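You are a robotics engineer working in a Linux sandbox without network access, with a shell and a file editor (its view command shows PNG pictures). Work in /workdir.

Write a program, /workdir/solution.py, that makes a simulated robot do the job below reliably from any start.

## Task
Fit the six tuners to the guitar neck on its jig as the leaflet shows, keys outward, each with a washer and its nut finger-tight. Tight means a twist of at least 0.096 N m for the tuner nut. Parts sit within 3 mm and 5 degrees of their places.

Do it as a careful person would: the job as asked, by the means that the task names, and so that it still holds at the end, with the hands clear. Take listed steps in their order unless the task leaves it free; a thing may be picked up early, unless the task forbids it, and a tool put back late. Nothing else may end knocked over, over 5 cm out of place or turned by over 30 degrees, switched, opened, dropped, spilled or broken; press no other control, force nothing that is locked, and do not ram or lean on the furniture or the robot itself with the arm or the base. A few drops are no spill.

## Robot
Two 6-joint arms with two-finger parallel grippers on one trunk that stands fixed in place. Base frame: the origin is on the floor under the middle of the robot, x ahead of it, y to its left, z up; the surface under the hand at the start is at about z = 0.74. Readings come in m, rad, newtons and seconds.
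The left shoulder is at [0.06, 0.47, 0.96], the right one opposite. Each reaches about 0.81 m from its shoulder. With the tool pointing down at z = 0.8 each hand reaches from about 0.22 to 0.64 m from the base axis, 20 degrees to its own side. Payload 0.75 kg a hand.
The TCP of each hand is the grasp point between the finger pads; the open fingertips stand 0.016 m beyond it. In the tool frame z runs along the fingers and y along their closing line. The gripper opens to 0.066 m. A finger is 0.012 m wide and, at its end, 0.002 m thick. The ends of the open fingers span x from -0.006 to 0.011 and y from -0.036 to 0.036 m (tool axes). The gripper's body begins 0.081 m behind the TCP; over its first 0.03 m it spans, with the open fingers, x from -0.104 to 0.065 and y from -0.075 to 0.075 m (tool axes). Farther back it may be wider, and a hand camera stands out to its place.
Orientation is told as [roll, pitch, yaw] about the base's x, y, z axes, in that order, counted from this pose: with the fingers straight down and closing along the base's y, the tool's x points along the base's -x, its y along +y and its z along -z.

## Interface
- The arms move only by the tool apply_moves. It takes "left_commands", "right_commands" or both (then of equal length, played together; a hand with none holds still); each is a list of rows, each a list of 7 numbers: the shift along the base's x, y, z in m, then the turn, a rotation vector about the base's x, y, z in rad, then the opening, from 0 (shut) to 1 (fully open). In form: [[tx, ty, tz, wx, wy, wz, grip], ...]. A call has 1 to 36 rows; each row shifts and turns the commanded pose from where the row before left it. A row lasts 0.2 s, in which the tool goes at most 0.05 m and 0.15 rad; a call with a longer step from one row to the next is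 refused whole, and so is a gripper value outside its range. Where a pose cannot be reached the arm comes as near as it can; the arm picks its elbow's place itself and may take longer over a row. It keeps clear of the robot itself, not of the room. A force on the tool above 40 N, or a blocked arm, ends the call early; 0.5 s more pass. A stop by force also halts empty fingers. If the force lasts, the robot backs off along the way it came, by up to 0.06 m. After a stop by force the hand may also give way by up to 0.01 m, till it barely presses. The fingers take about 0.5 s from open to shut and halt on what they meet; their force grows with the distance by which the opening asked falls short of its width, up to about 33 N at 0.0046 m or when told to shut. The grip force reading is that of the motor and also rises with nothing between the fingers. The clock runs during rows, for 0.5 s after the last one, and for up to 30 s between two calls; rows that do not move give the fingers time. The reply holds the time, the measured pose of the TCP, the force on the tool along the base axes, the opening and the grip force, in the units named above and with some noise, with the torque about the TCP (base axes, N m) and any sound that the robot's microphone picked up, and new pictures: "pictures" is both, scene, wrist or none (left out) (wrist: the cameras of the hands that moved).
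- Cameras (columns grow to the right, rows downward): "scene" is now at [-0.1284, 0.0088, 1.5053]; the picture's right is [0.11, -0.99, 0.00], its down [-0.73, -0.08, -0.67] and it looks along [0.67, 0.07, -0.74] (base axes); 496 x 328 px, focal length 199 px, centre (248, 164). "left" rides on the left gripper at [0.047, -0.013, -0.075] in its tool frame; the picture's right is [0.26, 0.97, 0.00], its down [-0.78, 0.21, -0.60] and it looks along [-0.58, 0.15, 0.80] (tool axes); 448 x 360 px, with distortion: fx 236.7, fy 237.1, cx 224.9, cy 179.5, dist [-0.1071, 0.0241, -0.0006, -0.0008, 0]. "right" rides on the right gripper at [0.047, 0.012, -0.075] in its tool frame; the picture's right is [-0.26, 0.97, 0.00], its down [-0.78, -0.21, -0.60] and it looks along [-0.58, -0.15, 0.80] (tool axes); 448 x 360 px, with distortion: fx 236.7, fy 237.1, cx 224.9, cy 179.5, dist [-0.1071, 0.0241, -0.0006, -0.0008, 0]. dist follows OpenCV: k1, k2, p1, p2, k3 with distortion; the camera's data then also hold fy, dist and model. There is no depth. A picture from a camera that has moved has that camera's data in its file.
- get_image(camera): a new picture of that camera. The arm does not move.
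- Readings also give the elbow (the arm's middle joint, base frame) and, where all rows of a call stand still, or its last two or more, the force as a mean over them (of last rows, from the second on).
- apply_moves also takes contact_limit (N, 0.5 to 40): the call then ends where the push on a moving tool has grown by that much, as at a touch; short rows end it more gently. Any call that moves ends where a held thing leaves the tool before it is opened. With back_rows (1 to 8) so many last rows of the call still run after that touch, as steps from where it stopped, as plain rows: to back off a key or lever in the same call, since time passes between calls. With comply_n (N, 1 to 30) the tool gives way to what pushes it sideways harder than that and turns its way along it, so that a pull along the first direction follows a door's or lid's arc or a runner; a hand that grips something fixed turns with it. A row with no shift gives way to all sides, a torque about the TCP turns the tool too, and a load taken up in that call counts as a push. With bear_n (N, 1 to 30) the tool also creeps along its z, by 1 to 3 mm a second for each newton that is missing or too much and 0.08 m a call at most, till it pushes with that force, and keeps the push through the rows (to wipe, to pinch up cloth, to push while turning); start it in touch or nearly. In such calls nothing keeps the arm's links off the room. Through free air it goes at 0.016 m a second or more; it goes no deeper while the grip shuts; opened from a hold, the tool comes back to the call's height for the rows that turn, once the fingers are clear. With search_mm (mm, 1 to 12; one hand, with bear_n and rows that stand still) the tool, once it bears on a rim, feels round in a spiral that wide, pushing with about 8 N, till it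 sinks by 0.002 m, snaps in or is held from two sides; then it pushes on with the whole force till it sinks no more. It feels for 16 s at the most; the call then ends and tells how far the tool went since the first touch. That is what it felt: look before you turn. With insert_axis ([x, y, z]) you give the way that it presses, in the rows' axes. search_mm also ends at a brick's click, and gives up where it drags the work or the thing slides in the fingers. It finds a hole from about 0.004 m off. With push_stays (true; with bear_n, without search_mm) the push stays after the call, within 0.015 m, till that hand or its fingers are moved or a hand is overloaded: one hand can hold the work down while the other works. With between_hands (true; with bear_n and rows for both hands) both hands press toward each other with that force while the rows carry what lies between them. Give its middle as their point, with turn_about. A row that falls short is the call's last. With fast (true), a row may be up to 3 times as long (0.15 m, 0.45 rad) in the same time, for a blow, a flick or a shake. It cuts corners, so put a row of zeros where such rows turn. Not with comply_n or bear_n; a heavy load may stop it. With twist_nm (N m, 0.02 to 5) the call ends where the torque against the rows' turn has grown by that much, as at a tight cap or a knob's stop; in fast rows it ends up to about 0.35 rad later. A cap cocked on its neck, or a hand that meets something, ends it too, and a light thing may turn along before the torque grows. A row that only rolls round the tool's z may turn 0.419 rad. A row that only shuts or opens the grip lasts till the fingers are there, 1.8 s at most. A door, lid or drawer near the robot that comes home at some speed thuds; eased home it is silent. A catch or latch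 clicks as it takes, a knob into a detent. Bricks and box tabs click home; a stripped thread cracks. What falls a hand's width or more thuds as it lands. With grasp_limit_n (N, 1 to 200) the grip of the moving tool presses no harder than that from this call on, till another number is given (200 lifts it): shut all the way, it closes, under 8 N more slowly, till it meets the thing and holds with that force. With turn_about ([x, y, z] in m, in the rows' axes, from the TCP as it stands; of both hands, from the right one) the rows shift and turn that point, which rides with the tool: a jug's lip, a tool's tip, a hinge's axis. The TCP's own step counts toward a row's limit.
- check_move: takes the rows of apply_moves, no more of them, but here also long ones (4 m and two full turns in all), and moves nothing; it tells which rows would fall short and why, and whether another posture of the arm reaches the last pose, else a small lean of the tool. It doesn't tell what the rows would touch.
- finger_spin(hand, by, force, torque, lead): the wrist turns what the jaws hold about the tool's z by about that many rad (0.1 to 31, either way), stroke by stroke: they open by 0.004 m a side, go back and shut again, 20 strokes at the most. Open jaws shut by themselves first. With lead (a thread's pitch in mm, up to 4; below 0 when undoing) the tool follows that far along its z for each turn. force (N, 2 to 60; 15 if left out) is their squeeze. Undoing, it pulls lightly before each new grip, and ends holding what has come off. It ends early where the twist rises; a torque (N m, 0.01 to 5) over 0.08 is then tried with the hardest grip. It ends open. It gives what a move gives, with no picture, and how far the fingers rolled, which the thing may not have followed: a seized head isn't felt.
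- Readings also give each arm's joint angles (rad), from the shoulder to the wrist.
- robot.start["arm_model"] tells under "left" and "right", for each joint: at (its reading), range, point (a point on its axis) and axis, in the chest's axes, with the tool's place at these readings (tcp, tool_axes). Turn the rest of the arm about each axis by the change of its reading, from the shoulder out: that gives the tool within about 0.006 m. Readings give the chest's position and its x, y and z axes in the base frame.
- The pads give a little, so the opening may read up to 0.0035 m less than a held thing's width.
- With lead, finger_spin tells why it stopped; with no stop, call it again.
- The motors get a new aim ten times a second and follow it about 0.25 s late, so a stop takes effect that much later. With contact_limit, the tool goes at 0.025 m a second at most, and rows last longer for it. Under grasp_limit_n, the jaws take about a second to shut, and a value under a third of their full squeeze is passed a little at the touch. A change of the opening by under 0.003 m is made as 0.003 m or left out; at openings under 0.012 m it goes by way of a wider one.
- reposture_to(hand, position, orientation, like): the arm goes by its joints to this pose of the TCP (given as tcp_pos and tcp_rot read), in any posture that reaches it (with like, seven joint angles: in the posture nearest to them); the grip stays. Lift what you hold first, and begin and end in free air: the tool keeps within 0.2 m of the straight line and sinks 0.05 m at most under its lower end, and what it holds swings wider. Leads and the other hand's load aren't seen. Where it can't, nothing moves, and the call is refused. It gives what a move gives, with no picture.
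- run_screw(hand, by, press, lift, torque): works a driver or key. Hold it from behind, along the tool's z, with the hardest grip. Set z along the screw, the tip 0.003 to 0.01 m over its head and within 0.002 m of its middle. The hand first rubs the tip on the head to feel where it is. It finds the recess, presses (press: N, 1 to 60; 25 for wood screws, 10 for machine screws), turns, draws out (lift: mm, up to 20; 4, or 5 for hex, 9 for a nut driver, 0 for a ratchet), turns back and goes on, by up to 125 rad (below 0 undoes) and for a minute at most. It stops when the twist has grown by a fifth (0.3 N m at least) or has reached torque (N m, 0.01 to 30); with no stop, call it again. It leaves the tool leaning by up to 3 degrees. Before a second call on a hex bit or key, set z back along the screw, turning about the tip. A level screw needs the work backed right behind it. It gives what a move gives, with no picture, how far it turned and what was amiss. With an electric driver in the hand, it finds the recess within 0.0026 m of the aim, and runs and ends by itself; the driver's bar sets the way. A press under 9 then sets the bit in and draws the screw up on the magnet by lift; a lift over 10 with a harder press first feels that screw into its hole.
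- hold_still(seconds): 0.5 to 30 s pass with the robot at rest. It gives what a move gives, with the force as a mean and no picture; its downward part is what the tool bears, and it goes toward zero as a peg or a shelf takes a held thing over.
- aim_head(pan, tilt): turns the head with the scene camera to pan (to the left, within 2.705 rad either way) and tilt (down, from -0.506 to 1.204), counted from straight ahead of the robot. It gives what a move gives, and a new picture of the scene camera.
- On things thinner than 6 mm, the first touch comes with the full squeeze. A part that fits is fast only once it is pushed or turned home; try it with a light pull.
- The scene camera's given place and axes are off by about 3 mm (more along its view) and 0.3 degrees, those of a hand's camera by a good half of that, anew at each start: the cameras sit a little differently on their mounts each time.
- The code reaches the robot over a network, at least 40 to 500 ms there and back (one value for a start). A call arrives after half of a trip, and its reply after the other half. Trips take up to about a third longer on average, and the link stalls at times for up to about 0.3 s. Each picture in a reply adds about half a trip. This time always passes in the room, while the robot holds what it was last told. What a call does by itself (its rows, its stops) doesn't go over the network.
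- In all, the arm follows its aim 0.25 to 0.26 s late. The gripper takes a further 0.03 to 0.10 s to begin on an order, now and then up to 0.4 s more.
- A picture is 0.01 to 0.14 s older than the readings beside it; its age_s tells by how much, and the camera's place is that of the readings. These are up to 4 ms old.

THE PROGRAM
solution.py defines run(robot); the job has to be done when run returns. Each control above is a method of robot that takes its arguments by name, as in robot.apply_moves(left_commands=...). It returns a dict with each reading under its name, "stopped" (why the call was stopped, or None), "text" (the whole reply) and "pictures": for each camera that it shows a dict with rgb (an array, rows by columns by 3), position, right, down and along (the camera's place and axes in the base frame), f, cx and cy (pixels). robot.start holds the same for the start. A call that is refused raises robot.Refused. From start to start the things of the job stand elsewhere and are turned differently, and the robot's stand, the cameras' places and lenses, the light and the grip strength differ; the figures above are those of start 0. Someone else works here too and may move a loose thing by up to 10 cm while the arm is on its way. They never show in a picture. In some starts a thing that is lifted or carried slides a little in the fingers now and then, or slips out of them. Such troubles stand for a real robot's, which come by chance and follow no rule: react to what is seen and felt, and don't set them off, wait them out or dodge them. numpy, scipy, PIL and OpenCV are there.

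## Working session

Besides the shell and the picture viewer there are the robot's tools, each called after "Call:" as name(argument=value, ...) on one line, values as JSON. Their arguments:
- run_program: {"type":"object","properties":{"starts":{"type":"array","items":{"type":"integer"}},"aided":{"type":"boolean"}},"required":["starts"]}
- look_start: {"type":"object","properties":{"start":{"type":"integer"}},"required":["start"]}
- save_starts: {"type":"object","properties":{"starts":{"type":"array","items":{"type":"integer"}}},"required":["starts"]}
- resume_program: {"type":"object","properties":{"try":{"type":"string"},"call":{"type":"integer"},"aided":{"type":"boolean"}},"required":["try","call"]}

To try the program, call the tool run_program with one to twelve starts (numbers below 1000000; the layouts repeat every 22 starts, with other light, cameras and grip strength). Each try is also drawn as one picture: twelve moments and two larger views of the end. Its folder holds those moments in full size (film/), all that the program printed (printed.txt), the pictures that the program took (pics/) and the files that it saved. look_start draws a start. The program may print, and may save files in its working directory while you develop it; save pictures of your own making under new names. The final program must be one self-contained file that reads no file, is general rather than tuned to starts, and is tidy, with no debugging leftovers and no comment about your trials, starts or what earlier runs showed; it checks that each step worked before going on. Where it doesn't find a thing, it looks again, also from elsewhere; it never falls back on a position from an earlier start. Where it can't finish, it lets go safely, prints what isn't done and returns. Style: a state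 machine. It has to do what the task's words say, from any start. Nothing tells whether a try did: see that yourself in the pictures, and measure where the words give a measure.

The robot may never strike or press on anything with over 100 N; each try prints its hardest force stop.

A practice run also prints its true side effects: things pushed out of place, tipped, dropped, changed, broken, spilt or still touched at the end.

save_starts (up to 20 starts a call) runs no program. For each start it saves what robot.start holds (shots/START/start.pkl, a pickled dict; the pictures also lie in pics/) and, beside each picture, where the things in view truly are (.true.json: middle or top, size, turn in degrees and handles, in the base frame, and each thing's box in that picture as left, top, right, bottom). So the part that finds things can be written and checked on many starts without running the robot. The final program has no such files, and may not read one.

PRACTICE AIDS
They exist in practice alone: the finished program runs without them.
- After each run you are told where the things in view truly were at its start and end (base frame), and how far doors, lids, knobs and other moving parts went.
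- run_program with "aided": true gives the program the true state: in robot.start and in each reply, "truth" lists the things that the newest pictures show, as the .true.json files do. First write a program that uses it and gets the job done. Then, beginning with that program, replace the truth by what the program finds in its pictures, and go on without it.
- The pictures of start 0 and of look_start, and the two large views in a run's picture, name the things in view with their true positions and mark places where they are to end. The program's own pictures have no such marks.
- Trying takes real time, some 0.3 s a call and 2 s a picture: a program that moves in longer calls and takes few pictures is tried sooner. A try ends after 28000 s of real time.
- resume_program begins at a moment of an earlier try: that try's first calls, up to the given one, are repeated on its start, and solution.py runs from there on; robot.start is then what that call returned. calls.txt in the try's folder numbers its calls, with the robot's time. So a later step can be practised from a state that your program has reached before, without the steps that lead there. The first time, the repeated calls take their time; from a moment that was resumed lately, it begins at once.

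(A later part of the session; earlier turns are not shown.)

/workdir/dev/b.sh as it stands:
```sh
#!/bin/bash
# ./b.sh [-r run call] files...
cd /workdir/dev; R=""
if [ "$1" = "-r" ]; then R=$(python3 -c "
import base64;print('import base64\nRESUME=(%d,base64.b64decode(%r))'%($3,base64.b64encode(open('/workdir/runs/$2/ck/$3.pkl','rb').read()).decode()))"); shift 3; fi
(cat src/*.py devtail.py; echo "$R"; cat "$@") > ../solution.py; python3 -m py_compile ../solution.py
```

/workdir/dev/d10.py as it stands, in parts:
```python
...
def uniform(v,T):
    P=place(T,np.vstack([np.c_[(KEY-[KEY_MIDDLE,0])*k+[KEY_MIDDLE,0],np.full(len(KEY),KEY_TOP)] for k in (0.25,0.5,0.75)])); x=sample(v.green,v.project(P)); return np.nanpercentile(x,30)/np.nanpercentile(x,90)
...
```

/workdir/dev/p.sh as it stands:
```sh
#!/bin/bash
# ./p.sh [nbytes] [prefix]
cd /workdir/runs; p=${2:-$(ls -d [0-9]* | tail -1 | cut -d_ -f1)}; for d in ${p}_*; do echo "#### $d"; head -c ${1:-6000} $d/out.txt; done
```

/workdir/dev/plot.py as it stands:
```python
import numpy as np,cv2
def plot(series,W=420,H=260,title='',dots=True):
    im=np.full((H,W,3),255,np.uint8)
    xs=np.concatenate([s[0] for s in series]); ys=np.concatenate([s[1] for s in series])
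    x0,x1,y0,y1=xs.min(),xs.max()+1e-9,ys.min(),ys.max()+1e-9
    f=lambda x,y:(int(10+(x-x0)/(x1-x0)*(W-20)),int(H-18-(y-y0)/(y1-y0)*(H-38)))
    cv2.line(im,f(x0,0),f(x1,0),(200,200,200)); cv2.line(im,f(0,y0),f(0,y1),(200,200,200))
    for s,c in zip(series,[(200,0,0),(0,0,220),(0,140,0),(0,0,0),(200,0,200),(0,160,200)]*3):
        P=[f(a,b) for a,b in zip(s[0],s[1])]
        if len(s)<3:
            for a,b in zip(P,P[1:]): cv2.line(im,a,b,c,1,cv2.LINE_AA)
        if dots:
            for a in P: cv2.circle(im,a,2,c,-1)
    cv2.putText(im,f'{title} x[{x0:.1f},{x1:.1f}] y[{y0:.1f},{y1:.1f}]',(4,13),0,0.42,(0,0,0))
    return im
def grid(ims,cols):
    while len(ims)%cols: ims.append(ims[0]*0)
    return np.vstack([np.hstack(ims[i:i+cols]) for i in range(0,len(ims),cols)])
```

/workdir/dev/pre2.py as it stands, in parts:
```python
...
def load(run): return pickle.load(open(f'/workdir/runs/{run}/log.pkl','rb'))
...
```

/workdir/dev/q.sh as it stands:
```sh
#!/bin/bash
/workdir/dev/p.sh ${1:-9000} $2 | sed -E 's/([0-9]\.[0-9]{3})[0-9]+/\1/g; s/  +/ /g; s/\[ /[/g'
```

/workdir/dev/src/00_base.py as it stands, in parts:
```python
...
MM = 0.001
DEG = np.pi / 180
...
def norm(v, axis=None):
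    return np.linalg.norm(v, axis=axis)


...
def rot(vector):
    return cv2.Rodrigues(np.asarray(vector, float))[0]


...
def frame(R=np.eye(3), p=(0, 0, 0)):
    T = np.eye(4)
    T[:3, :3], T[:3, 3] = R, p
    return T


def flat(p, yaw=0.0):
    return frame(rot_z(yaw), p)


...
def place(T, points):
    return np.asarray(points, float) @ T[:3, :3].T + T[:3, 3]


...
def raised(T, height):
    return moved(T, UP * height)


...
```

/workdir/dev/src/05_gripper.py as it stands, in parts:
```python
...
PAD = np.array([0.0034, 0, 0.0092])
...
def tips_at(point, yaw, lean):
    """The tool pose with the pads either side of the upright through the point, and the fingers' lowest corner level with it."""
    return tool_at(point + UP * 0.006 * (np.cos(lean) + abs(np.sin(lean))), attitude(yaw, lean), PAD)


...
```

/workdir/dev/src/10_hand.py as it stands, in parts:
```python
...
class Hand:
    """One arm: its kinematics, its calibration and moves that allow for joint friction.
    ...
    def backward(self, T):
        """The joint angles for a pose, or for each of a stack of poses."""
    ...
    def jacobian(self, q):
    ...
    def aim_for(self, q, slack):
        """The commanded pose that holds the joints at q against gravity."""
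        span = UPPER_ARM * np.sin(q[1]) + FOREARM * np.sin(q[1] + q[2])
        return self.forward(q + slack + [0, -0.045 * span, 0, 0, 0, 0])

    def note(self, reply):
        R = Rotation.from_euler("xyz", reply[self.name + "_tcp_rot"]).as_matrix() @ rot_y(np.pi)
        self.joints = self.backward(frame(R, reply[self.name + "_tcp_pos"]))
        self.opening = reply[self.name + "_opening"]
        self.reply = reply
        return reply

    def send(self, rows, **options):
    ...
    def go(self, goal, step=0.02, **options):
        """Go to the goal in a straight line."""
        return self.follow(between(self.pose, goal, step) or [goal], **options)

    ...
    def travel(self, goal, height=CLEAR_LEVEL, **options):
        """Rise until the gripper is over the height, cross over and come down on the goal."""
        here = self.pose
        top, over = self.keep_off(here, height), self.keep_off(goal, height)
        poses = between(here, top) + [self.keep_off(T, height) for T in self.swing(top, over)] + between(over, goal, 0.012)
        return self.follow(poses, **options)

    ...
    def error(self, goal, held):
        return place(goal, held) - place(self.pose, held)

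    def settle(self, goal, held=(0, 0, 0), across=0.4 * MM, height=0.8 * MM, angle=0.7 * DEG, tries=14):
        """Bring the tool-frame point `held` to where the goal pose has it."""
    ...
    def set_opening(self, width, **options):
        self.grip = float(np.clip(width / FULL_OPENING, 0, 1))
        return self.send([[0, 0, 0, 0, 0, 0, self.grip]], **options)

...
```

```bash
cd /workdir/dev; ./q.sh 12000
```

```text
#### 036_start7
relocate 1.0 [-0.41 -0.12 -1.09] 0.022
washer seat 4 [(14, 0.74), (23, 0.38), (24, 0.39), (45, 0.74), (45, 0.74), (18, 0.3)]
0.016 A 4 F [7.1 3.7 -2.5] d1 [-0.27 -1. -0.97] dq [0.15 -0.21 4.51 -4.91 -4.82 4.03] d2 [-0.3 0. 0.1] [0] op 18.0
0.016 B 1 F [0.5 0. 3.8] d1 [-0.21 -0.29 -0.5 ] dq [-0.36 0.17 1.78 0.07 -1.94 -0.46] d2 [-0.52 0.36 -1.74] [0] op 0.0
0.016 C 1 F [2.2 0.1 3.7] d1 [-0.57 -0.98 -1.14] dq [0.83 2.35 0.4 -5.63 1.95 -2.59] d2 [-0.33 0.31 -0.41] [0] op 0.0
0.016 A 3 F [-9.6 -6. 2.1] d1 [0.05 -0.05 0.02] dq [-0.8 2.89 -5.57 1.81 7.85 -0.71] d2 [0.4 0.2 0.1] [0] op 18.0
0.016 B 1 F [1.8 1.1 3. ] d1 [-0.31 -0.32 -0.39] dq [-0.17 0.76 0.19 -0.27 1.04 0.03] d2 [-0.19 -0.22 -0.69] [0] op 0.0
0.016 C 2 F [-9.2 -7. 2.9] d1 [-0.16 0.89 -0.37] dq [3.7 1.71 -1.71 -5.14 0.3 11.84] d2 [0.3 0.3 0.1] [0] op 0.0
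0.016 A 1 F [2.4 0.1 2.7] d1 [-2.46 0.12 -1.55] dq [2.43 3.3 0.34 1.35 6.46 0.76] d2 [-0.23 0.11 -0.21] [0] op 18.0
0.016 B 3 F [-9.2 -5.7 2.3] d1 [0.4 0.11 0.09] dq [-0.27 0.32 -1.04 0.11 -0.27 -0.35] d2 [0.68 0.64 -0.53] [0] op 0.0
0.016 C 3 F [-2.8 -3.1 -0.8] d1 [-0.11 0.56 1.32] dq [1.39 -0.08 -5.29 -0.7 9.08 8.14] d2 [0.2 0.4 0.1] [0] op 0.0
0.016 A 2 F [7.5 4.1 -1.5] d1 [-1.05 0.66 -0.05] dq [4.82 -0.26 0.75 -6.82 1.57 14.1 ] d2 [-0.3 0. 0. ] [0] op 18.0
0.016 B 6 F [6.1 4.4 -0.8] d1 [-0.33 -0.41 -0.39] dq [-0.8 0.7 0.34 1.02 1.09 -1.4 ] d2 [-0.71 -0.62 -0.18] [0] op 0.0
0.016 C 3 F [-9.7 -5.4 1.7] d1 [1.09 0.86 0.25] dq [-0.7 0.43 -1.99 3.17 -3.22 -0.76] d2 [0.1 0.1 -0. ] [0] op 0.0
0.016 A 5 F [8.2 4.5 -2.2] d1 [-0.54 -1.29 -1.21] dq [-2.82 -0.2 5.49 2.7 -4.88 -8.62] d2 [-0.1 -0.2 0. ] [0] op 18.3
0.016 B 8 F [6.1 3.3 -0.7] d1 [-0.21 -0.12 -0.19] dq [0.1 0.85 -0.81 -0.29 1.94 0.34] d2 [-0.63 0.02 0.09] [0] op 0.0
0.016 C 12 F [7.1 3.2 -0.8] d1 [-1.13 0.02 -0.91] dq [0.3 -0.54 4.88 2.68 -4.06 -3.49] d2 [-0.1 -0.1 0. ] [0] op 0.9
0.016 A 2 F [1.7 1.2 2.9] d1 [-2.11 -0.92 -2.83] dq [-0.13 7.69 -2.65 1.9 9.28 -3.06] d2 [-0.1 0. -0.2] [0] op 18.0
0.016 B 3 F [-9. -5.4 1.6] d1 [0.4 0.2 0.1] dq [-0.04 0.98 -2.3 -0.05 1.32 0.03] d2 [0.23 0.41 0.41] [0] op 0.0
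0.016 C 9 F [-5.1 -1.9 1.1] d1 [2.33 0.35 1.15] dq [-2.15 -0.37 -4.28 0.87 -2.22 -3.75] d2 [0.1 -0.1 -0.1] [0] op 0.0
0.016 A 3 F [4.3 1. 1.6] d1 [-0.31 0.21 -0.21] dq [0.27 0.04 0.81 1.31 -0.74 -0.59] d2 [-0.41 -0.02 -0.19] [0] op 18.0
0.016 B 2 F [1.4 0.1 2.8] d1 [-0.23 -0.01 -0.3 ] dq [-0.59 1.28 -1.18 2.29 2.12 -1.97] d2 [-0.21 -0.08 -0.9 ] [0] op 0.0
0.016 C 6 F [7. 3.1 -2.3] d1 [-1.22 -0.41 -0.69] dq [0.17 -0.71 4.34 1.07 -1.47 -2.53] d2 [-0.1 -0.1 0.1] [0] op 0.0
0.016 A 1 F [2.5 1.2 3.6] d1 [-0.21 0.24 -0.42] dq [0.1 -0.38 2.48 1.59 -4.05 0.97] d2 [-0.22 -0.2 -0.4 ] [0] op 18.0
0.016 B 5 F [2.9 1. 0.8] d1 [-0.39 0.5 0. ] dq [1.38 -0.25 0.49 0.01 -0.25 0.36] d2 [0.05 0.8 -0.09] [0] op 0.0
0.016 C 3 F [7.2 4. -3. ] d1 [-0.84 -0.31 -0.39] dq [-0.04 0.11 1.47 0.89 1.34 4.45] d2 [-0.3 0. 0. ] [0] op 0.0
0.016 A rms [1.23 0.71 1.28 0.28 0.13 0.19]
0.016 B rms [0.32 0.29 0.3 0.47 0.47 0.77]
0.016 C rms [1.14 0.63 0.87 0.21 0.22 0.16]
0 B 3 F [1.8 2.6 -2.4] d1 [-0. -0.1 0.1] dq [-0.19 -0.33 0.23 -0.01 0.11 -0.18] d2 [0. 0.11 0.09] [6] op 16.7
0 C 7 F [5.4 2.9 -1.8] d1 [-0.71 -0.52 -0.29] dq [-0.13 -0.54 2.36 -0.22 0.17 0.01] d2 [0.01 0.12 -0.01] [4] op 17.0
0 E 7 F [4.8 3.5 0. ] d1 [-0.61 -0.52 -0.19] dq [-0.24 -0.52 1.88 -0.25 0.63 -0.06] d2 [-0.1 -0.1 0. ] [5] op 17.0
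0 B 7 F [7.5 5. -4.4] d1 [-0.1 -0.2 0.1] dq [-0.27 -0.68 0.92 0.01 -0.23 -0.28] d2 [0.36 -0.48 -0.2 ] [0] op 16.7
0 C 6 F [4.3 3.2 -1.8] d1 [-1.12 -0.64 0.03] dq [0.17 -1.19 2.35 -0.54 2.76 1.62] d2 [-0. -0.1 0.1] [11] op 16.4
0 E 3 F [6.9 3.3 -2. ] d1 [-0.82 -0.31 -0.29] dq [-0.07 -0.44 2.19 1.06 0.37 -1.74] d2 [0.01 0.22 -0.01] [11] op 16.4
0 B 3 F [-7.6 -2.8 0.7] d1 [0.5 0.09 0.2 ] dq [-0.34 0.82 -2.49 -0.06 1.68 -0.25] d2 [1.11 -0. 1.19] [12] op 16.1
0 C 2 F [4.9 1.4 -1.5] d1 [-1.05 0.84 -0.42] dq [1.32 -0.32 2.44 3.89 -2.04 4.74] d2 [-0.22 0.1 0.1 ] [3] op 16.1
0 E 9 F [7.7 3.6 -3.6] d1 [-0.84 0.18 -0.09] dq [0.52 0.74 -1.03 1.98 4.36 2.37] d2 [-0.2 0. 0. ] [15] op 15.8
0 B 3 F [3.1 1.8 -0.8] d1 [-0.3 -0.3 -0.2] dq [-0.25 -0.61 2.07 0.05 -1.46 -0.33] d2 [-0.91 -0.6 -0.59] [6] op 15.8
0 C 3 F [-8.9 -4.1 2.3] d1 [0.1 -0.35 -0.56] dq [0.33 3. -3.42 -3.13 4.1 4.45] d2 [1.01 0.24 0.07] [38] op 11.5
0 E 2 F [7.3 4.4 -3.4] d1 [0.07 -0.56 -0.22] dq [-2.19 -1.01 2.93 2.97 -3.64 -3.23] d2 [0. 0. 0.] [90] op 11.5
0 B 14 F [5.7 3.8 -2.1] d1 [-0.21 -0.4 -0.3 ] dq [-0.55 -0.31 1.92 0.06 -1.58 -0.63] d2 [-1.58 -0.88 -1.11] [90] op 11.5
0 C 3 F [8.7 5. -4. ] d1 [-0.93 -0.15 -0.72] dq [-0.34 -1.7 6.45 2.94 -6.55 -2.39] d2 [-0.3 0. 0. ] [90] op 11.5
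0 E 8 F [5.6 3.6 -2.8] d1 [-1.02 -0.63 -0.37] dq [0.08 -0.13 1.99 -0.5 2.06 2.46] d2 [-0. -0.1 0.1] [90] op 11.5
0 B 2 F [-8.8 -5.4 3.1] d1 [0.4 0.1 0.1] dq [-0.24 0.8 -2.02 -0.04 1.23 -0.18] d2 [0.5 0.17 -0.39] [90] op 11.5
0 C 1 F [-8.9 -4.9 2.2] d1 [1.4 -0.39 0.01] dq [-1.38 2.37 -4.74 -2.65 1.92 9.38] d2 [0.12 0.01 0. ] [90] op 11.5
0 E 6 F [6.2 4.5 -2.3] d1 [-1.33 -1.07 0.15] dq [-0.29 -0.8 1.14 -0.84 6.63 0.42] d2 [-0. -0.1 0. ] [90] op 11.5
0 B 3 F [6.7 4. -2.4] d1 [-0.3 -0.1 0. ] dq [0.13 -0.8 1.57 0.03 -0.78 0.09] d2 [-0.88 -0.06 -0.06] [90] op 11.8
0 C 2 F [-10.1 -5.4 2.2] d1 [-0.15 -0.07 -0.17] dq [-0.52 3.83 -6.69 1.54 10.01 -0.19] d2 [0.1 -0. -0. ] [90] op 11.5
0 E 7 F [-5.4 -1.6 0.8] d1 [0.08 -0.22 0.91] dq [-0.84 -0.9 -2.11 0.89 5.07 0.74] d2 [0.17 0.11 -0.01] [90] op 11.5
0 B 5 F [6.1 3.3 -2.6] d1 [-0.2 0. 0.1] dq [0.21 -0.66 0.87 0.01 -0.22 0.2 ] d2 [0.34 -0.72 0.12] [89] op 11.5
0 C 2 F [-8.4 -5. 3.3] d1 [0.71 -0.53 -0.57] dq [-0.3 3.49 -4.42 -4.26 3.47 7.51] d2 [0.72 0.44 -0.13] [90] op 11.5
0 E 4 F [7.9 4.6 -3.5] d1 [-1.08 -1.28 0.33] dq [-2.63 0.44 -2.07 3.84 11.11 -5.76] d2 [0.01 0.02 -0.01] [89] op 11.5
0 B rms [0.29 0.2 0.16 0.85 0.49 0.64]
0 C rms [0.88 0.5 0.43 0.46 0.19 0.07]
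0 E rms [0.85 0.7 0.4 0.1 0.11 0.04]
```

```bash
cd /workdir/dev; cat > w11.py <<'EOF'
@dev
def run(job,name):
    room,hand,robot=job.room,job.right,job.robot
    for h,t in ((job.left,[0,0,0]),(job.right,[0.36,-0.71,0])):
        h.tip=np.array(t)*MM; h.mount=flat(-h.tip)@h.mount
    rng=np.random.default_rng(0)
    def P(): return place(hand.pose,PAD)*1e3
    T=tips_at(np.array([0.455,-0.24,0.81]),33*DEG,0)
    hand.grip=0.03/0.066; hand.travel(T)
    modes='AFGHIJ'; res={m:[] for m in modes}
    for k in range(48):
        m=modes[k%6]
        hand.set_opening(0.03)
        hand.go(raised(T,0.012)); hand.go(raised(T,0.002),0.007)
        goal=T@flat([rng.uniform(-1,1)*MM,rng.uniform(-.5,.5)*MM,0]); n=robot.n
        hand.settle(goal,PAD,across=0.5*MM,height=0.6*MM,angle=1.5*DEG); n=robot.n-n
        p0=P(); F=np.array(hand.reply['right_ft_force']); q0=hand.joints; t0=hand.reply['time']; g0=hand.grip; g=0.016/0.066
        if m=='A': hand.set_opening(0.016)
        if m=='F': hand.send([[0,0,0.0001,0,0,0,g]]+[[0,0,0,0,0,0,g]]*3)
        if m=='G': hand.send([[0,0,0.0001*(-1)**j,0,0,0,g0+(g-g0)*(j+1)/4] for j in range(4)])
        if m=='H': hand.send([[0,0,0.0006,0,0,0,g],[0,0,-0.0006,0,0,0,g]]+[[0,0,0,0,0,0,g]]*2)
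        if m=='I': hand.send([[0,0,0,0,0,0,g0]]+[[0,0,0,0,0,0,g]]*3)
        if m=='J': hand.send([[0,0,0.0001,0,0,0,0]]+[[0,0,0,0,0,0,0]]*3,grasp_limit_n=14)
        p1=P(); dq=(hand.joints-q0)*1e3
        res[m].append(np.r_[p1-p0,dq])
        print(m,n,'d1',p1-p0,'dq',dq,'op %.1f'%(hand.opening*1e3),'t %.2f'%(hand.reply['time']-t0))
    for m,r in res.items(): print(m,'rms',np.sqrt(np.mean(np.square(r),0)))
EOF
./b.sh -r 033_start7 469 w11.py
```

```text
(no output)
```

Call:
resume_program(try="033_start7", call=469, aided=true)

```text
start 7: the program ran to its end; ended at 1070 s after 425 calls; force stops 0; side effects: none; picture: runs/037_start7/film.png
truly, at the start (base frame, m): guitar neck middle [0.248, 0.327, 0.754], turned -87.0 degrees; tuner middle [0.549, -0.098, 0.762], turned -51.0 degrees; fibre washer middle [0.427, -0.203, 0.761], turned -97.0 degrees; tuner middle [0.401, -0.385, 0.762], turned 83.0 degrees; fibre washer middle [0.461, -0.207, 0.761], turned -97.0 degrees; tuner middle [0.337, -0.317, 0.762], turned -59.0 degrees; fibre washer middle [0.495, -0.211, 0.761], turned -97.0 degrees; tuner middle [0.335, -0.176, 0.762], turned 41.0 degrees; fibre washer middle [0.423, -0.237, 0.761], turned -97.0 degrees; tuner middle [0.64, -0.169, 0.762], turned 9.0 degrees; fibre washer middle [0.457, -0.241, 0.761], turned -97.0 degrees; tuner middle [0.282, -0.406, 0.762], turned -30.0 degrees; tuner nut middle [0.419, -0.271, 0.763], turned -97.0 degrees; tuner nut middle [0.453, -0.275, 0.763], turned -97.0 degrees; tuner nut middle [0.487, -0.278, 0.763], turned -97.0 degrees; tuner nut middle [0.415, -0.304, 0.763], turned -97.0 degrees
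truly, at the end (base frame, m): guitar neck middle [0.395, 0.196, 0.778], turned -90.0 degrees; tuner middle [0.354, -0.034, 0.774], turned -90.0 degrees; fibre washer middle [0.425, -0.204, 0.761], turned -97.0 degrees; tuner middle [0.433, -0.034, 0.774], turned 90.0 degrees; tuner middle [0.354, 0.004, 0.774], turned -90.0 degrees; fibre washer middle [0.421, -0.238, 0.761], turned -97.0 degrees; tuner middle [0.354, -0.072, 0.774], turned -90.0 degrees; fibre washer middle [0.455, -0.242, 0.761], turned -97.0 degrees; tuner middle [0.432, -0.072, 0.774], turned 90.0 degrees; tuner nut middle [0.418, -0.271, 0.763], turned -96.0 degrees; tuner nut middle [0.451, -0.275, 0.763], turned -97.0 degrees; tuner nut middle [0.485, -0.279, 0.763], turned -97.0 degrees; tuner nut middle [0.414, -0.305, 0.763], turned -96.0 degrees; tuner nut middle [0.448, -0.309, 0.763], turned -96.0 degrees; tuner nut middle [0.481, -0.313, 0.763], turned -96.0 degrees; peg board middle [0.453, -0.258, 0.752], turned -97.0 degrees
```

```bash
cd /workdir/dev; ./q.sh 12000
```

```text
#### 037_start7
A 4 d1 [1.56 0.1 -0.18] dq [0.65 2.71 -4.27 -5.66 -1.06 5.62] op 15.5 t 1.30
F 2 d1 [0.54 1.8 0.78] dq [0.65 4.53 -11.22 5.35 9.97 2.2 ] op 15.8 t 1.90
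G 5 d1 [-1.14 -0.64 0.14] dq [0.25 -0.46 0.44 -0.64 5.77 6.8 ] op 15.8 t 1.50
H 3 d1 [0.8 -0.61 0.7 ] dq [-1.99 -0.11 -2.54 -0.07 2.72 -1.85] op 17.7 t 1.90
I 1 d1 [0.27 0.48 -0.29] dq [0.26 3.65 -5.44 0.83 4.75 2.97] op 17.7 t 1.70
J 7 d1 [0.31 -0.1 0.39] dq [-0.54 -0.63 -0.42 0.06 0.15 -2.57] op 0.0 t 2.30
A 2 d1 [1.2 -0.88 0.27] dq [-3.49 -0.43 -0.38 1.43 -1.84 -8.3 ] op 14.9 t 1.80
F 9 d1 [2.88 1.13 0.88] dq [0.52 2.72 -8.51 -4.06 -1.57 2.63] op 14.9 t 2.20
G 5 d1 [-1.73 -1.13 -1.77] dq [-0.07 -0.22 7.48 -0.33 -3.16 -3.02] op 16.1 t 1.50
H 6 d1 [-1.02 -0.71 -1.08] dq [-0.16 -0.35 4.94 -0.11 -2.52 -2.2 ] op 15.2 t 1.70
I 3 d1 [-0.59 -0.29 -1.48] dq [1.44 0.52 4.9 -3.63 -5.95 8.28] op 15.2 t 2.40
J 7 d1 [-0.61 -0.11 -0.19] dq [0.53 -0.15 1.05 -0.2 1.05 1.67] op 0.0 t 2.30
A 2 d1 [-0.46 -0.98 -1.71] dq [-2.27 1.28 4.43 2.42 -4.5 -1.77] op 18.0 t 1.10
F 11 d1 [0.18 0.01 -0.01] dq [-0.64 0.5 -0.87 1.16 0.42 0.75] op 14.9 t 2.10
G 2 d1 [1.35 -0.48 -0.14] dq [0.12 5.02 -8.47 -6.39 7.07 -0.26] op 15.8 t 1.50
H 7 d1 [-0.59 0.09 0.23] dq [1.75 -0.76 0.53 -2.54 1.79 8.16] op 14.9 t 1.90
I 6 d1 [1.84 0.36 -0.27] dq [0.55 5.86 -9.59 -4.89 4.3 2.27] op 14.9 t 2.30
J 7 d1 [0.29 0.89 0.58] dq [0.07 1.23 -4.5 3.42 3.73 -6.61] op 0.0 t 2.30
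A 9 d1 [-0.64 -1.34 -0.19] dq [-2.54 -0.56 1.81 2.04 3.1 -7.55] op 16.1 t 1.30
F 2 d1 [-0.92 -0.48 -1.9 ] dq [0.04 0.49 6.61 0.18 -7.1 -0.28] op 15.2 t 2.00
G 2 d1 [-2.14 -1.1 -2.48] dq [0.32 -0.53 10.8 -0.09 -7.29 0.14] op 16.1 t 1.70
H 4 d1 [0.91 0.48 0.8 ] dq [-0.04 1.56 -5.96 -0.11 4.47 -1.82] op 15.2 t 1.90
I 8 d1 [0.87 0.78 0.83] dq [2.76 0.87 -4.8 -5.94 2.4 8.03] op 15.2 t 2.40
J 5 d1 [1.93 0.86 0.65] dq [-0.81 0.65 -3.86 0.77 -3.73 -1.34] op 0.0 t 2.50
A 7 d1 [-0.59 0.31 -0.89] dq [2.06 0.34 2.85 -2.25 -3.6 7.13] op 16.1 t 1.20
F 6 d1 [-1.19 0.3 0.08] dq [-0.7 0.1 -0.41 6.57 4.83 -2.01] op 16.4 t 1.90
G 7 d1 [-0.2 -0.17 -0.91] dq [-0.22 -0.28 4.07 0.33 -5.73 -1.59] op 16.1 t 1.70
H 3 d1 [-1.49 -0.31 -1.66] dq [2.43 -0.19 6.94 -3.59 -5.19 6.17] op 15.2 t 2.00
I 3 d1 [-0.04 -0.39 -0.42] dq [-2.08 0.37 0.98 3.74 -0.88 -7.19] op 15.2 t 2.20
J 4 d1 [0.21 0.79 0.8 ] dq [1.27 0.24 -3.56 -0.08 3.27 1.43] op 0.0 t 2.30
A 7 d1 [1.74 -0.16 0.89] dq [-1.08 -0.78 -2.18 -3. -2.48 7.4 ] op 15.8 t 1.10
F 3 d1 [0.33 -1.15 -0.05] dq [-0.13 0.71 -1.04 -6.21 2.73 5.24] op 14.9 t 1.90
G 4 d1 [0.52 0.48 1.3 ] dq [0.4 -0.28 -4.57 -0.13 4.9 -1.37] op 15.8 t 1.50
H 7 d1 [1.64 0.43 0.37] dq [-0.71 0.98 -3.36 -0.71 -2.58 -3.42] op 15.8 t 1.90
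I 1 d1 [1.43 0.22 -0.31] dq [-0.38 2.41 -3.25 -2.01 -2.4 2.6 ] op 15.8 t 1.70
J 13 d1 [-1.11 -0.6 -1.09] dq [0.1 -1. 6.13 0.02 -4.06 -2.07] op 0.0 t 2.30
A 10 d1 [-1.83 -1.04 -1.26] dq [0.23 -0.69 6.35 -0.37 -0.66 -0.59] op 14.9 t 1.70
F 2 d1 [-0.83 -0.14 -1.77] dq [0.83 3.87 0. -0.44 1.08 1.1 ] op 14.9 t 1.90
G 4 d1 [0.73 1.65 0.06] dq [2.06 0.96 -2.14 0.55 -3.95 3.63] op 15.8 t 1.50
H 2 d1 [-1.42 0.25 -1.74] dq [3.19 3.9 -0.11 -3.16 2.74 10.03] op 14.9 t 2.20
I 6 d1 [-0.62 -0.74 -0.67] dq [-0.53 1.08 0.79 -0.42 2.23 -3.23] op 14.9 t 2.40
J 2 d1 [-1.96 -0.22 -1.27] dq [1.05 0.76 3.72 1.73 1.52 4.14] op 0.0 t 2.20
A 2 d1 [1.64 2.11 0.29] dq [3. 5.1 -10.47 -2.33 2.95 8.35] op 14.9 t 1.80
F 3 d1 [1.74 0.66 0.25] dq [-0.92 0.59 -2.23 0.66 -5.23 -3.44] op 14.9 t 2.30
G 6 d1 [-0.5 -0.71 -1. ] dq [-0.77 -0.37 4.6 0.1 -4.03 -5.95] op 16.1 t 1.50
H 2 d1 [-0.43 0.21 -0.41] dq [-0. 0.64 0.45 2.25 0.03 0.74] op 15.2 t 2.20
I 5 d1 [0.95 0.73 0.22] dq [-0.22 7.3 -14.02 1.37 13.88 -0.47] op 16.4 t 1.90
J 4 d1 [-1.76 -0.19 -1.11] dq [-0.2 -1.12 6.45 4.7 -2.91 -4.87] op 0.0 t 2.30
A rms [1.32 1.07 0.89 2.2 2.14 5.05 2.82 2.8 6.48]
F rms [1.36 0.91 1.01 0.63 2.35 5.58 4.01 5.14 2.67]
G rms [1.21 0.91 1.27 0.81 1.83 6.2 2.29 5.42 3.68]
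H rms [1.12 0.43 1.03 1.72 1.57 3.97 2.09 3.12 5.35]
I rms [0.99 0.54 0.69 1.36 3.69 6.87 3.41 5.98 5.2 ]
J rms [1.25 0.57 0.84 0.71 0.81 4.21 2.16 2.89 3.57]
```

```bash
cd /workdir/dev; cat > z1.py <<'EOF'
from pre2 import *
L=load('037_start7')
class R: pass
r=R(); r.start=pickle.load(open('/workdir/runs/033_start7/log.pkl','rb'))[0][2]
h=Hand(r,'right')
rec=[];aim=None
for n,k,o in L:
    if 'right_tcp_pos' not in o: continue
    h.note(o); q=h.joints.copy(); J=h.jacobian(q); tau=J.T@np.r_[o['right_ft_force'],o['right_moment']]
    rows=k.get('right_commands')
    if aim is None: aim=h.aim_for(q,0*q); g=None
    kind='-'
    if rows:
        for x in rows: aim=frame(rot(x[3:6])@aim[:3,:3],aim[:3,3]+x[:3])
        rotates=np.abs(np.array(rows)[:,3:6]).max()>0; kind='R' if rotates else ('G' if g is not None and abs(rows[-1][6]-g)>0.01 else 'T'); g=rows[-1][6]
    rec.append((kind,q,h.backward(aim),tau,np.array(o['right_joint angles'] if 'right_joint angles' in o else 0)))
K=np.array([x[0] for x in rec]); Q,A,TAU=(np.array([x[i] for x in rec]) for i in (1,2,3))
S=(A-Q)*1e3; S-=np.median(S[5:],0)
for i in range(60,110): print(K[i],'slack',S[i].round(1),'dq',((Q[i]-Q[i-1])*1e3).round(1),'tau',TAU[i].round(2))
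for j in range(6):
    m=np.flatnonzero(K=='G')[1:]; print(j,'corr dq~slack',np.corrcoef(S[m-1,j],(Q[m]-Q[m-1])[:,j])[0,1].round(2),np.polyfit(S[m-1,j],(Q[m]-Q[m-1])[:,j]*1e3,1),'tau~slack',np.polyfit(S[5:,j],TAU[5:,j],1),np.corrcoef(S[5:,j],TAU[5:,j])[0,1].round(2), 'corr dq~tau',np.corrcoef(TAU[m-1,j],(Q[m]-Q[m-1])[:,j])[0,1].round(2))
EOF
python3 z1.py
```

```text
T slack [  6.8   0.2 -12.5  -3.7   5.1  10.7] dq [ 0.1  0.6 -1.1 -0.5  4.5  0.5] tau [-0.04  1.06  3.12 -0.08  1.7  -0.05]
T slack [  7.6   1.5 -12.1  -3.9   5.5   9.6] dq [ 0.6 -0.4 -4.4  0.1  2.7  2.6] tau [-0.48  0.8   3.34 -0.23  1.95 -0.06]
T slack [  6.3   1.1 -10.1  -3.9   4.1   8.2] dq [ 2.2 -0.1 -3.  -0.1  3.   2.3] tau [-0.41  1.26  3.51 -0.17  1.89 -0.02]
T slack [-5.3 -8.8  0.1 -3.1  1.7 -0.8] dq [ 0.2  0.7  7.  -0.  -5.6 -3. ] tau [ 0.04 -0.35 -2.74  0.19 -1.69  0.11]
T slack [ -5.1   0.9 -17.2  -2.7   5.4  -2.8] dq [-0.9  0.8  0.1 -0.4  3.   1.4] tau [0.03 1.05 2.94 0.14 1.59 0.14]
T slack [  1.3   3.6 -16.3  -3.4   5.6   5. ] dq [ 0.  -0.1 -6.9  0.3  3.1 -1. ] tau [ 0.11  1.01  3.37  0.03  1.88 -0.01]
G slack [ 0.8  0.7 -7.8  0.7  7.4  2.3] dq [ 0.5  2.7 -8.5 -4.1 -1.6  2.6] tau [-0.21 -0.66  0.29 -0.28  0.51 -0.15]
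G slack [ 0.8  0.1 -6.8  0.8  6.   2.2] dq [ 0.   0.6 -1.  -0.1  1.5  0.1] tau [-0.48 -0.16  1.08 -0.14  0.73 -0.  ]
R slack [  0.5 -19.7   4.6   6.1  -1.6  -9.2] dq [ -0.3 -30.3  12.2   3.6  24.4   0.6] tau [-0.62 -0.28 -3.82 -0.28 -2.67 -0.05]
R slack [ 1.7  8.7  0.4  0.7 -6.3 -3.6] dq [  0.4  14.7   7.4   6.5 -32.4  -9.2] tau [ 0.25 -1.11 -0.55  0.11  0.13  0.08]
T slack [-5.7  3.   2.8  1.6 -7.1 -4.4] dq [-1.8 10.8 -0.4 -0.1 -6.1 -9. ] tau [-0.23 -0.6   0.37 -0.07  0.56  0.06]
T slack [-4.4  2.7 -5.8  0.3 -7.3 -2.7] dq [ -1.1   4.5 -15.2   0.9  19.9  -0.8] tau [ 0.28  1.15  3.69 -0.02  2.07 -0.  ]
T slack [  5.  -12.1   8.8   0.8  -7.1   3.5] dq [ 1.3 -0.3 -0.6 -1.2  0.7  4.9] tau [-0.63 -0.21 -1.36 -0.35 -0.92 -0.12]
T slack [ -4.3 -11.1  11.5   1.4 -10.6  -6.2] dq [ 0.3 -0.1  0.2  0.  -0.1  0.3] tau [-0.09 -0.94 -2.3   0.01 -1.19  0.03]
T slack [ -5.2 -12.1   9.4   1.6  -8.5  -5.1] dq [-1.5 -0.4  4.7 -0.  -3.1 -3.6] tau [ 0.17 -1.   -2.87  0.09 -1.51  0.04]
G slack [ -5.1 -11.9   1.9   1.9  -5.4  -2.1] dq [-0.1 -0.2  7.5 -0.3 -3.2 -3. ] tau [0.24 0.8  0.79 0.02 0.31 0.04]
G slack [ -5.  -12.    2.4   2.   -5.8  -2. ] dq [-0.1  0.1 -0.5 -0.   0.5 -0.1] tau [ 0.37  0.43  0.46  0.01  0.25 -0.1 ]
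R slack [  5.  -20.4 -11.4   0.5   2.3   1.8] dq [  4.1 -25.7  -5.1  -8.1  11.4  22.8] tau [-0.03  2.3   1.42 -0.03  0.04 -0.07]
R slack [-4.5  6.5  8.3  2.3 -7.   0. ] dq [  0.7  12.8   0.1   6.7 -15.1 -14.3] tau [ 0.17 -1.41 -0.91  0.07 -0.02 -0.07]
T slack [-6.7  6.4  8.5  2.6 -6.9 -8.2] dq [ -4.5   5.4   7.5   0.3 -12.9   0.8] tau [ 0.37 -1.71 -1.49  0.28 -0.32  0.08]
T slack [ 5.   5.9  7.5  1.9 -5.4 -1. ] dq [-0.1  0.2  2.  -0.  -2.4  4.8] tau [-0.49 -1.66 -1.53 -0.13 -0.35 -0.04]
T slack [ 4.7  2.7 -9.   2.   0.2 -1.4] dq [ 0.9  8.7 -6.  -0.4 11.3  1.5] tau [-0.04  1.18  4.   -0.09  2.27 -0.06]
T slack [ 3.8 -0.3 -5.6  2.1 -0.1 -2.6] dq [  0.8   1.3 -11.8  -0.3  10.4   1.3] tau [-0.23  0.89  3.51 -0.1   2.07 -0.01]
T slack [ -3.8 -17.   10.2   2.8  -1.  -10.6] dq [-0.1  0.8 -1.9 -0.3  3.1  0.1] tau [-0.32 -0.35 -2.75  0.11 -1.88  0.13]
T slack [ -0.9 -18.4   9.1   1.5   0.4  -7. ] dq [-0.4 -1.   1.9  1.1  0.2 -1. ] tau [-0.03  0.16 -1.84  0.14 -1.44  0.09]
G slack [ -0.8 -18.1   4.1   1.6   2.9  -4.8] dq [-0.2 -0.3  4.9 -0.1 -2.5 -2.2] tau [-0.06  0.28 -1.7  -0.03 -1.31  0.04]
G slack [ -0.7 -17.5   3.5   1.6   2.9  -4.7] dq [-0.1 -0.6  0.6  0.  -0.1 -0.1] tau [ 0.12  0.71 -1.58  0.1  -1.41  0.07]
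R slack [  7.3 -30.7   5.3  -4.3  -2.2   4.1] dq [ -0.3 -16.6   1.   -0.6  17.6  -0.3] tau [-0.5   1.41 -0.53 -0.04 -1.    0.08]
R slack [ 6.4 -1.7  5.9 -6.2 -4.5  5.6] dq [  3.   -0.2   7.1  -1.7 -32.3   2.8] tau [-0.01 -0.84 -1.9   0.16 -0.94  0.08]
T slack [-4.1  3.2  7.5 -6.1 -6.2  4.2] dq [ -2.5   1.4   3.    1.   -9.  -12.3] tau [ 0.07 -2.26 -2.02  0.2  -0.48  0.12]
T slack [ 4.3  5.3  6.8 -7.1 -5.6 11.3] dq [-0.3  0.4  6.8  0.4 -9.2  1.2] tau [-0.47 -1.83 -1.56 -0.13 -0.32 -0.03]
T slack [ 5.6  4.3  7.8 -6.9 -7.7 12.6] dq [-0.4  1.9  1.2 -0.2 -1.1 -0.3] tau [-0.04 -2.13 -1.31 -0.01 -0.05 -0.06]
G slack [ 4.1  3.8  2.9 -3.3 -1.8  4.3] dq [ 1.4  0.5  4.9 -3.6 -5.9  8.3] tau [-0.44 -1.28 -0.72 -0.25 -0.01 -0.06]
G slack [ 3.6  4.   1.7 -3.3 -0.8  2.8] dq [ 0.5 -0.2  1.2 -0.  -1.   1.5] tau [-0.04 -1.76 -1.86 -0.09 -0.59 -0.03]
R slack [  3.9 -22.   -6.9  -0.6  -3.1   0.2] dq [  1.3 -13.5 -27.8   2.8  59.6   2.8] tau [-0.13  2.43  1.53 -0.13  0.04 -0.09]
R slack [-4.3 12.  -3.1 -2.6  2.4 -4.6] dq [  0.8   5.5  20.5  -3.7 -40.4   0.4] tau [ 0.34 -1.85 -1.72  0.23 -0.42  0.03]
T slack [-8.9 11.6 -4.5 -0.3  6.4 -9.2] dq [ -0.4   6.3   4.4  -1.9 -12.8  -0.8] tau [ 0.38 -1.6  -1.29  0.33 -0.23  0.11]
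T slack [  0.1  12.5 -19.6  -1.8   6.3   0.3] dq [-0.7  3.9 -7.5  0.7 17.8 -0.6] tau [-0.32  0.86  3.68 -0.12  2.17  0.01]
T slack [  2.9  11.4 -19.9  -0.5   4.8   2.4] dq [ 0.4  3.4 -2.8 -1.5  2.2  1.3] tau [-0.19  0.96  3.48 -0.09  2.02 -0.05]
T slack [  3.8   8.5 -17.5  -1.7   5.2   1.9] dq [ 0.   3.3 -5.2  1.1  1.9  1.5] tau [-0.71  1.14  3.75 -0.32  2.1  -0.08]
T slack [  4.4   6.5 -16.3  -1.6   6.    2.4] dq [-0.5 -0.6 -5.2 -0.1  5.8 -0.2] tau [-0.42  0.62  3.41 -0.23  2.05 -0.09]
T slack [ 4.8 -5.1  0.4 -1.9  3.   2.9] dq [ 0.5  0.5  0.4  0.2 -2.8  0.3] tau [-0.3  -0.83 -2.59 -0.08 -1.43 -0.09]
T slack [  4.7 -12.8   0.6  -1.6   6.4   2.6] dq [ 0.4  0.8  2.9 -0.4  0.3  0.6] tau [-0.65 -0.31 -2.95 -0.16 -2.01 -0.02]
G slack [  4.1 -12.8  -0.5  -1.4   5.6   1. ] dq [ 0.5 -0.2  1.1 -0.2  1.   1.7] tau [-0.24  0.33 -1.52 -0.08 -1.26  0.07]
G slack [  4.  -12.9  -1.1  -1.4   6.3   0.9] dq [ 0.1  0.1  0.6  0.  -0.7  0.1] tau [ 0.13 -0.21 -2.78 -0.02 -1.8  -0.07]
R slack [ -5.1 -24.9  -3.3   3.1  -6.4  -6.2] dq [ -4.3 -14.5 -15.9   3.6  34.   -8.2] tau [ 0.42  2.15  1.18  0.14 -0.07  0.08]
R slack [ 7.9  4.9  4.3  3.4 -1.1 -0.8] dq [  0.9   1.4  23.4  -0.7 -46.2   8.8] tau [-0.24 -2.2  -1.46 -0.15 -0.11 -0.02]
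T slack [ 6.5  6.   4.5  3.1 -0.5  2.2] dq [ 2.3  1.7  4.9  0.4 -8.5 -2.2] tau [ 0.04 -1.84 -1.61  0.02 -0.34  0.05]
T slack [-4.7  3.8  6.1  3.8 -2.1 -0.5] dq [-0.4  2.3  1.   0.1 -0.9 -9.5] tau [ 0.   -1.54 -1.06  0.01 -0.08  0.07]
G slack [-2.4  2.6  1.7  1.4  2.4  1.3] dq [-2.3  1.3  4.4  2.4 -4.5 -1.8] tau [ 0.36 -1.08 -0.91  0.02 -0.23 -0.07]
0 corr dq~slack 0.67 [0.18 0.04] tau~slack [-0.04  0.01] -0.6 corr dq~tau -0.4
1 corr dq~slack 0.53 [0.11 0.98] tau~slack [-0.04 -0.19] -0.33 corr dq~tau 0.12
2 corr dq~slack 0.77 [0.39 0.53] tau~slack [-0.24 -0.06] -0.86 corr dq~tau -0.68
3 corr dq~slack 0.61 [ 0.69 -0.02] tau~slack [ 0. -0.] 0.03 corr dq~tau 0.03
4 corr dq~slack 0.68 [ 0.75 -0.37] tau~slack [0.06 0.21] 0.17 corr dq~tau 0.13
5 corr dq~slack 0.74 [0.6  0.25] tau~slack [-0.01 -0.  ] -0.68 corr dq~tau -0.49
```

```bash
cd /workdir/dev; cat > w12.py <<'EOF'
@dev
def run(job,name):
    room,hand,robot=job.room,job.right,job.robot
    for h,t in ((job.left,[0,0,0]),(job.right,[0.36,-0.71,0])):
        h.tip=np.array(t)*MM; h.mount=flat(-h.tip)@h.mount
    rng=np.random.default_rng(0)
    def P(): return place(hand.pose,PAD)*1e3
    for p,lean,yaw in (([0.455,-0.24,0.81],0,33),([0.62,-0.2,0.81],-35,25)):
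      T=tips_at(np.array(p),yaw*DEG,lean*DEG)
      hand.grip=0.03/0.066; hand.travel(T)
      modes='KLM'; res={m:[] for m in modes}
      for k in range(24):
        m=modes[k%3]
        hand.set_opening(0.03)
        hand.go(raised(T,0.014)); hand.go(raised(T,0.002),0.007)
        goal=T@flat([rng.uniform(-1,1)*MM,rng.uniform(-.5,.5)*MM,0]); n=robot.n
        if m=='M': hand.settle(goal,PAD,across=1.0*MM,height=1.0*MM,angle=1.5*DEG)
        es=[]
        for j in range(14):
            e=hand.error(goal,PAD); es.append(round(norm(e)*1e3,1))
            if j and norm(e[:2])<0.6*MM and abs(e[2])<0.6*MM: break
            hand.grip=(0.026 if j%2==0 else 0.030)/0.066
            gain=dict(K=1.0,L=1.5,M=1.2)[m]*(0 if (m=='M' and j==0) else 1)
            hand.send([[*(gain*e),0,0,0,hand.grip]])
        n=robot.n-n; p0=P(); q0=hand.joints
        hand.set_opening(0.016); hand.slack*=0.5
        p1=P(); res[m].append(np.r_[p1-p0,hand.error(goal,PAD)*1e3,n])
        print(m,n,es,'d1',p1-p0)
      for m,r in res.items(): print(m,'rms',np.sqrt(np.mean(np.square(r),0)))
EOF
./b.sh -r 033_start7 469 w12.py
```

```text
(no output)
```

Call:
resume_program(try="033_start7", call=469, aided=true)

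```text
start 7: the program ran to its end; ended at 1535 s after 755 calls; force stops 0; side effects: none; picture: runs/038_start7/film.png
truly, at the start (base frame, m): guitar neck middle [0.248, 0.327, 0.754], turned -87.0 degrees; tuner middle [0.549, -0.098, 0.762], turned -51.0 degrees; fibre washer middle [0.427, -0.203, 0.761], turned -97.0 degrees; tuner middle [0.401, -0.385, 0.762], turned 83.0 degrees; fibre washer middle [0.461, -0.207, 0.761], turned -97.0 degrees; tuner middle [0.337, -0.317, 0.762], turned -59.0 degrees; fibre washer middle [0.495, -0.211, 0.761], turned -97.0 degrees; tuner middle [0.335, -0.176, 0.762], turned 41.0 degrees; fibre washer middle [0.423, -0.237, 0.761], turned -97.0 degrees; tuner middle [0.64, -0.169, 0.762], turned 9.0 degrees; fibre washer middle [0.457, -0.241, 0.761], turned -97.0 degrees; tuner middle [0.282, -0.406, 0.762], turned -30.0 degrees; tuner nut middle [0.419, -0.271, 0.763], turned -97.0 degrees; tuner nut middle [0.453, -0.275, 0.763], turned -97.0 degrees; tuner nut middle [0.487, -0.278, 0.763], turned -97.0 degrees; tuner nut middle [0.415, -0.304, 0.763], turned -97.0 degrees
truly, at the end (base frame, m): guitar neck middle [0.395, 0.196, 0.778], turned -90.0 degrees; tuner middle [0.354, -0.034, 0.774], turned -90.0 degrees; tuner middle [0.354, 0.004, 0.774], turned -90.0 degrees; tuner middle [0.354, -0.072, 0.774], turned -90.0 degrees; peg board middle [0.453, -0.258, 0.752], turned -97.0 degrees; tuner leaflet middle [0.7, 0.165, 0.873], turned -85.0 degrees; tail block middle [0.358, 0.895, 0.76], turned 0.0 degrees; neck block middle [0.458, 0.89, 0.76], turned 0.0 degrees
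```

```bash
cd /workdir/dev; ./q.sh 12000
```

```text
#### 038_start7
K 4 [4.5, 3.1, 4.5, 3.3, 0.7] d1 [0.97 -0.98 -0.13]
L 14 [3.8, 2.9, 3.3, 5.8, 7.1, 4.0, 8.7, 2.9, 6.2, 5.8, 8.0, 4.6, 8.9, 3.1] d1 [-2.27 -1.24 -1.46]
M 15 [0.6, 1.9, 2.3, 2.9, 1.9, 2.7, 1.3, 2.5, 3.2, 2.8, 4.0, 5.4, 5.2, 3.7] d1 [0.82 0.34 0.07]
K 1 [5.5, 0.7] d1 [-1.04 -0.17 -2.31]
L 14 [4.5, 5.4, 6.5, 6.2, 2.8, 6.1, 2.3, 5.5, 2.4, 4.0, 6.4, 10.5, 2.6, 3.1] d1 [-0.27 0.8 0.31]
M 16 [1.0, 1.3, 1.2, 1.2, 2.8, 1.0, 1.5, 2.0, 1.7, 5.0, 5.4, 6.5, 8.1, 5.4] d1 [0.4 -0.01 1.39]
K 6 [4.9, 1.3, 3.0, 4.9, 1.6, 1.4, 0.6] d1 [1.12 0.34 -0.03]
L 14 [5.9, 3.2, 4.4, 2.1, 1.4, 1.9, 2.3, 4.9, 6.1, 8.9, 3.5, 7.7, 2.3, 5.5] d1 [-0.01 0.13 -0.52]
M 16 [1.0, 1.5, 1.5, 1.4, 1.0, 1.0, 1.4, 1.5, 2.6, 2.4, 2.9, 3.0, 1.6, 2.5] d1 [0.14 -0.64 0.13]
K 14 [5.9, 1.7, 2.5, 3.4, 4.3, 3.1, 0.8, 2.4, 1.5, 1.2, 3.2, 4.3, 1.4, 3.7] d1 [-0. 0. -0.5]
L 14 [3.4, 5.2, 1.9, 2.0, 2.0, 1.2, 4.7, 5.1, 8.3, 4.7, 7.3, 3.0, 7.7, 2.6] d1 [0.19 -0.92 -0.29]
M 18 [0.5, 0.6, 2.2, 1.7, 3.3, 4.2, 3.6, 6.2, 4.9, 4.6, 6.4, 6.0, 7.5, 7.9] d1 [2.43 1.1 3.17]
K 7 [5.5, 2.9, 5.1, 1.1, 1.9, 1.6, 1.3, 0.4] d1 [2.05 0.7 -0.06]
L 14 [3.2, 2.4, 2.2, 5.5, 4.1, 4.0, 4.6, 6.0, 7.4, 5.1, 13.0, 4.7, 5.6, 1.8] d1 [0.01 -0.64 -0.07]
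M 18 [0.8, 1.0, 0.8, 1.4, 0.9, 2.4, 2.9, 4.8, 1.7, 5.3, 5.9, 5.8, 6.7, 5.8] d1 [-0.12 -0.29 -0.21]
K 3 [3.1, 1.8, 2.0, 0.7] d1 [1.66 1.36 -0.05]
L 14 [5.1, 2.7, 3.7, 2.1, 1.3, 2.1, 1.7, 1.9, 1.8, 3.2, 5.9, 4.5, 4.9, 7.4] d1 [1.02 0.5 1.49]
M 2 [1.2, 0.7] d1 [0.24 0.61 -0.22]
K 7 [3.7, 0.7, 1.5, 1.9, 4.1, 1.7, 0.8, 0.5] d1 [1.51 -1.59 -0.2 ]
L 14 [4.9, 2.7, 3.8, 2.8, 3.6, 4.7, 6.9, 5.0, 6.1, 5.1, 7.8, 4.2, 8.7, 2.9] d1 [-2.25 0.49 -0.48]
M 17 [0.9, 0.7, 1.8, 1.9, 2.0, 2.6, 3.7, 3.1, 5.6, 5.4, 5.0, 5.6, 4.4, 6.6] d1 [1.54 0.64 0.48]
K 6 [5.1, 1.5, 2.4, 3.3, 3.7, 1.4, 0.5] d1 [0.71 0.74 0.38]
L 14 [4.3, 3.1, 2.0, 2.9, 2.5, 3.1, 2.9, 7.5, 4.7, 10.5, 4.0, 8.4, 3.5, 8.1] d1 [-1.42 -0.89 -1.79]
M 8 [0.3, 0.9, 1.2, 1.8, 4.1, 1.3, 0.9, 0.3] d1 [2.45 1.34 -0.49]
K rms [1.27 0.9 0.85 1.94 0.92 1.45 7. ]
L rms [1.29 0.77 1.02 3.35 1.6 4.64 14. ]
M rms [1.38 0.74 1.25 2.43 1.58 2.5 14.76]
K 4 [4.5, 0.9, 5.9, 1.9, 0.4] d1 [2.13 -2.2 1.31]
L 14 [7.9, 4.9, 6.7, 3.1, 4.3, 1.9, 4.9, 6.8, 8.4, 3.7, 5.6, 4.0, 5.2, 3.4] d1 [0.22 -0.5 -0.09]
M 5 [0.7, 0.6] d1 [0.2 0.1 -0.4]
K 7 [3.0, 3.0, 4.3, 3.9, 6.7, 2.4, 1.7, 0.2] d1 [-1.19 0.81 -1.87]
L 14 [4.5, 4.6, 3.5, 6.0, 1.0, 3.0, 1.7, 4.6, 6.0, 6.7, 7.4, 6.3, 7.5, 4.2] d1 [0.53 -0.49 0.32]
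M 9 [1.2, 2.1, 1.3, 2.3, 0.9, 0.3] d1 [-0.22 -0.11 -0.11]
K 14 [5.3, 2.8, 3.6, 1.3, 1.4, 0.9, 1.8, 1.2, 2.8, 1.8, 3.1, 3.1, 3.1, 3.6] d1 [1.5 -0.56 0.55]
L 14 [5.2, 5.2, 6.4, 1.3, 4.5, 4.9, 4.1, 5.9, 2.6, 4.2, 2.1, 4.9, 5.4, 7.0] d1 [-0.17 -1.22 -1.07]
M 5 [0.6, 1.4, 2.7, 5.1, 0.6] d1 [0.21 -0.01 0.21]
K 7 [5.2, 1.2, 1.6, 3.7, 0.9, 0.8, 0.7, 0.3] d1 [-0.06 -1.13 -0.06]
L 14 [4.9, 4.2, 6.1, 3.7, 4.0, 10.2, 5.4, 9.2, 1.2, 4.0, 4.4, 6.2, 4.1, 2.2] d1 [0.22 0.16 0.3 ]
M 5 [0.5, 0.9, 0.6] d1 [-0.66 0.38 -0.23]
K 14 [6.3, 1.8, 7.3, 3.6, 1.5, 1.9, 1.7, 2.5, 3.9, 4.7, 6.1, 2.3, 1.2, 2.9] d1 [-0.32 -0.34 -0.6 ]
L 14 [7.0, 3.2, 7.1, 2.3, 3.3, 4.3, 6.8, 4.9, 5.8, 10.0, 4.8, 9.5, 4.8, 5.4] d1 [0.31 0.09 0.5 ]
M 19 [1.3, 0.9, 1.1, 1.6, 1.8, 2.5, 2.8, 4.5, 1.8, 4.7, 6.5, 2.7, 2.5, 3.1] d1 [0.14 0.74 0.62]
K 14 [6.2, 1.6, 2.3, 3.9, 5.2, 2.1, 2.0, 2.4, 3.8, 3.4, 0.9, 3.3, 3.8, 5.3] d1 [0.72 -0.54 1.3 ]
L 14 [8.4, 4.1, 6.4, 4.8, 2.3, 5.7, 8.9, 8.6, 4.8, 6.8, 5.2, 6.5, 4.9, 6.1] d1 [-0.12 0.37 0.48]
M 15 [0.7, 1.5, 2.0, 3.5, 4.8, 5.1, 7.1, 4.1, 5.2, 3.2, 1.6, 3.0, 2.4, 3.8] d1 [1.79 -0.6 1.63]
K 14 [3.3, 1.5, 1.6, 1.6, 2.7, 3.0, 3.1, 3.6, 5.3, 3.5, 5.3, 5.9, 5.9, 2.2] d1 [0.2 0.22 0.39]
L 14 [5.9, 4.4, 6.4, 4.8, 6.8, 2.2, 2.6, 4.1, 4.1, 6.5, 7.2, 9.8, 3.5, 6.7] d1 [0.02 -0.12 -0.18]
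M 22 [0.6, 1.4, 3.1, 4.3, 7.2, 5.2, 3.2, 5.7, 2.2, 2.5, 2.7, 3.8, 5.0, 1.9] d1 [0.52 -0.19 0.2 ]
K 5 [4.3, 2.4, 2.9, 2.4, 2.0, 0.6] d1 [0.7 0.43 0.5 ]
L 14 [8.5, 4.6, 8.3, 1.9, 3.1, 4.3, 1.2, 3.6, 4.8, 0.7, 2.2, 3.4, 2.4, 4.7] d1 [0.49 0.23 1.4 ]
M 20 [0.9, 1.0, 1.8, 2.8, 2.4, 3.6, 6.0, 1.6, 5.0, 5.7, 3.4, 3.3, 6.3, 4.3] d1 [-0.1 0.31 0.2 ]
K rms [1.08 0.98 1. 1.79 1.01 2.07 10.74]
L rms [0.31 0.53 0.69 2.77 1.42 4.03 14. ]
M rms [0.71 0.39 0.65 1.71 1.08 2.4 14.26]
```

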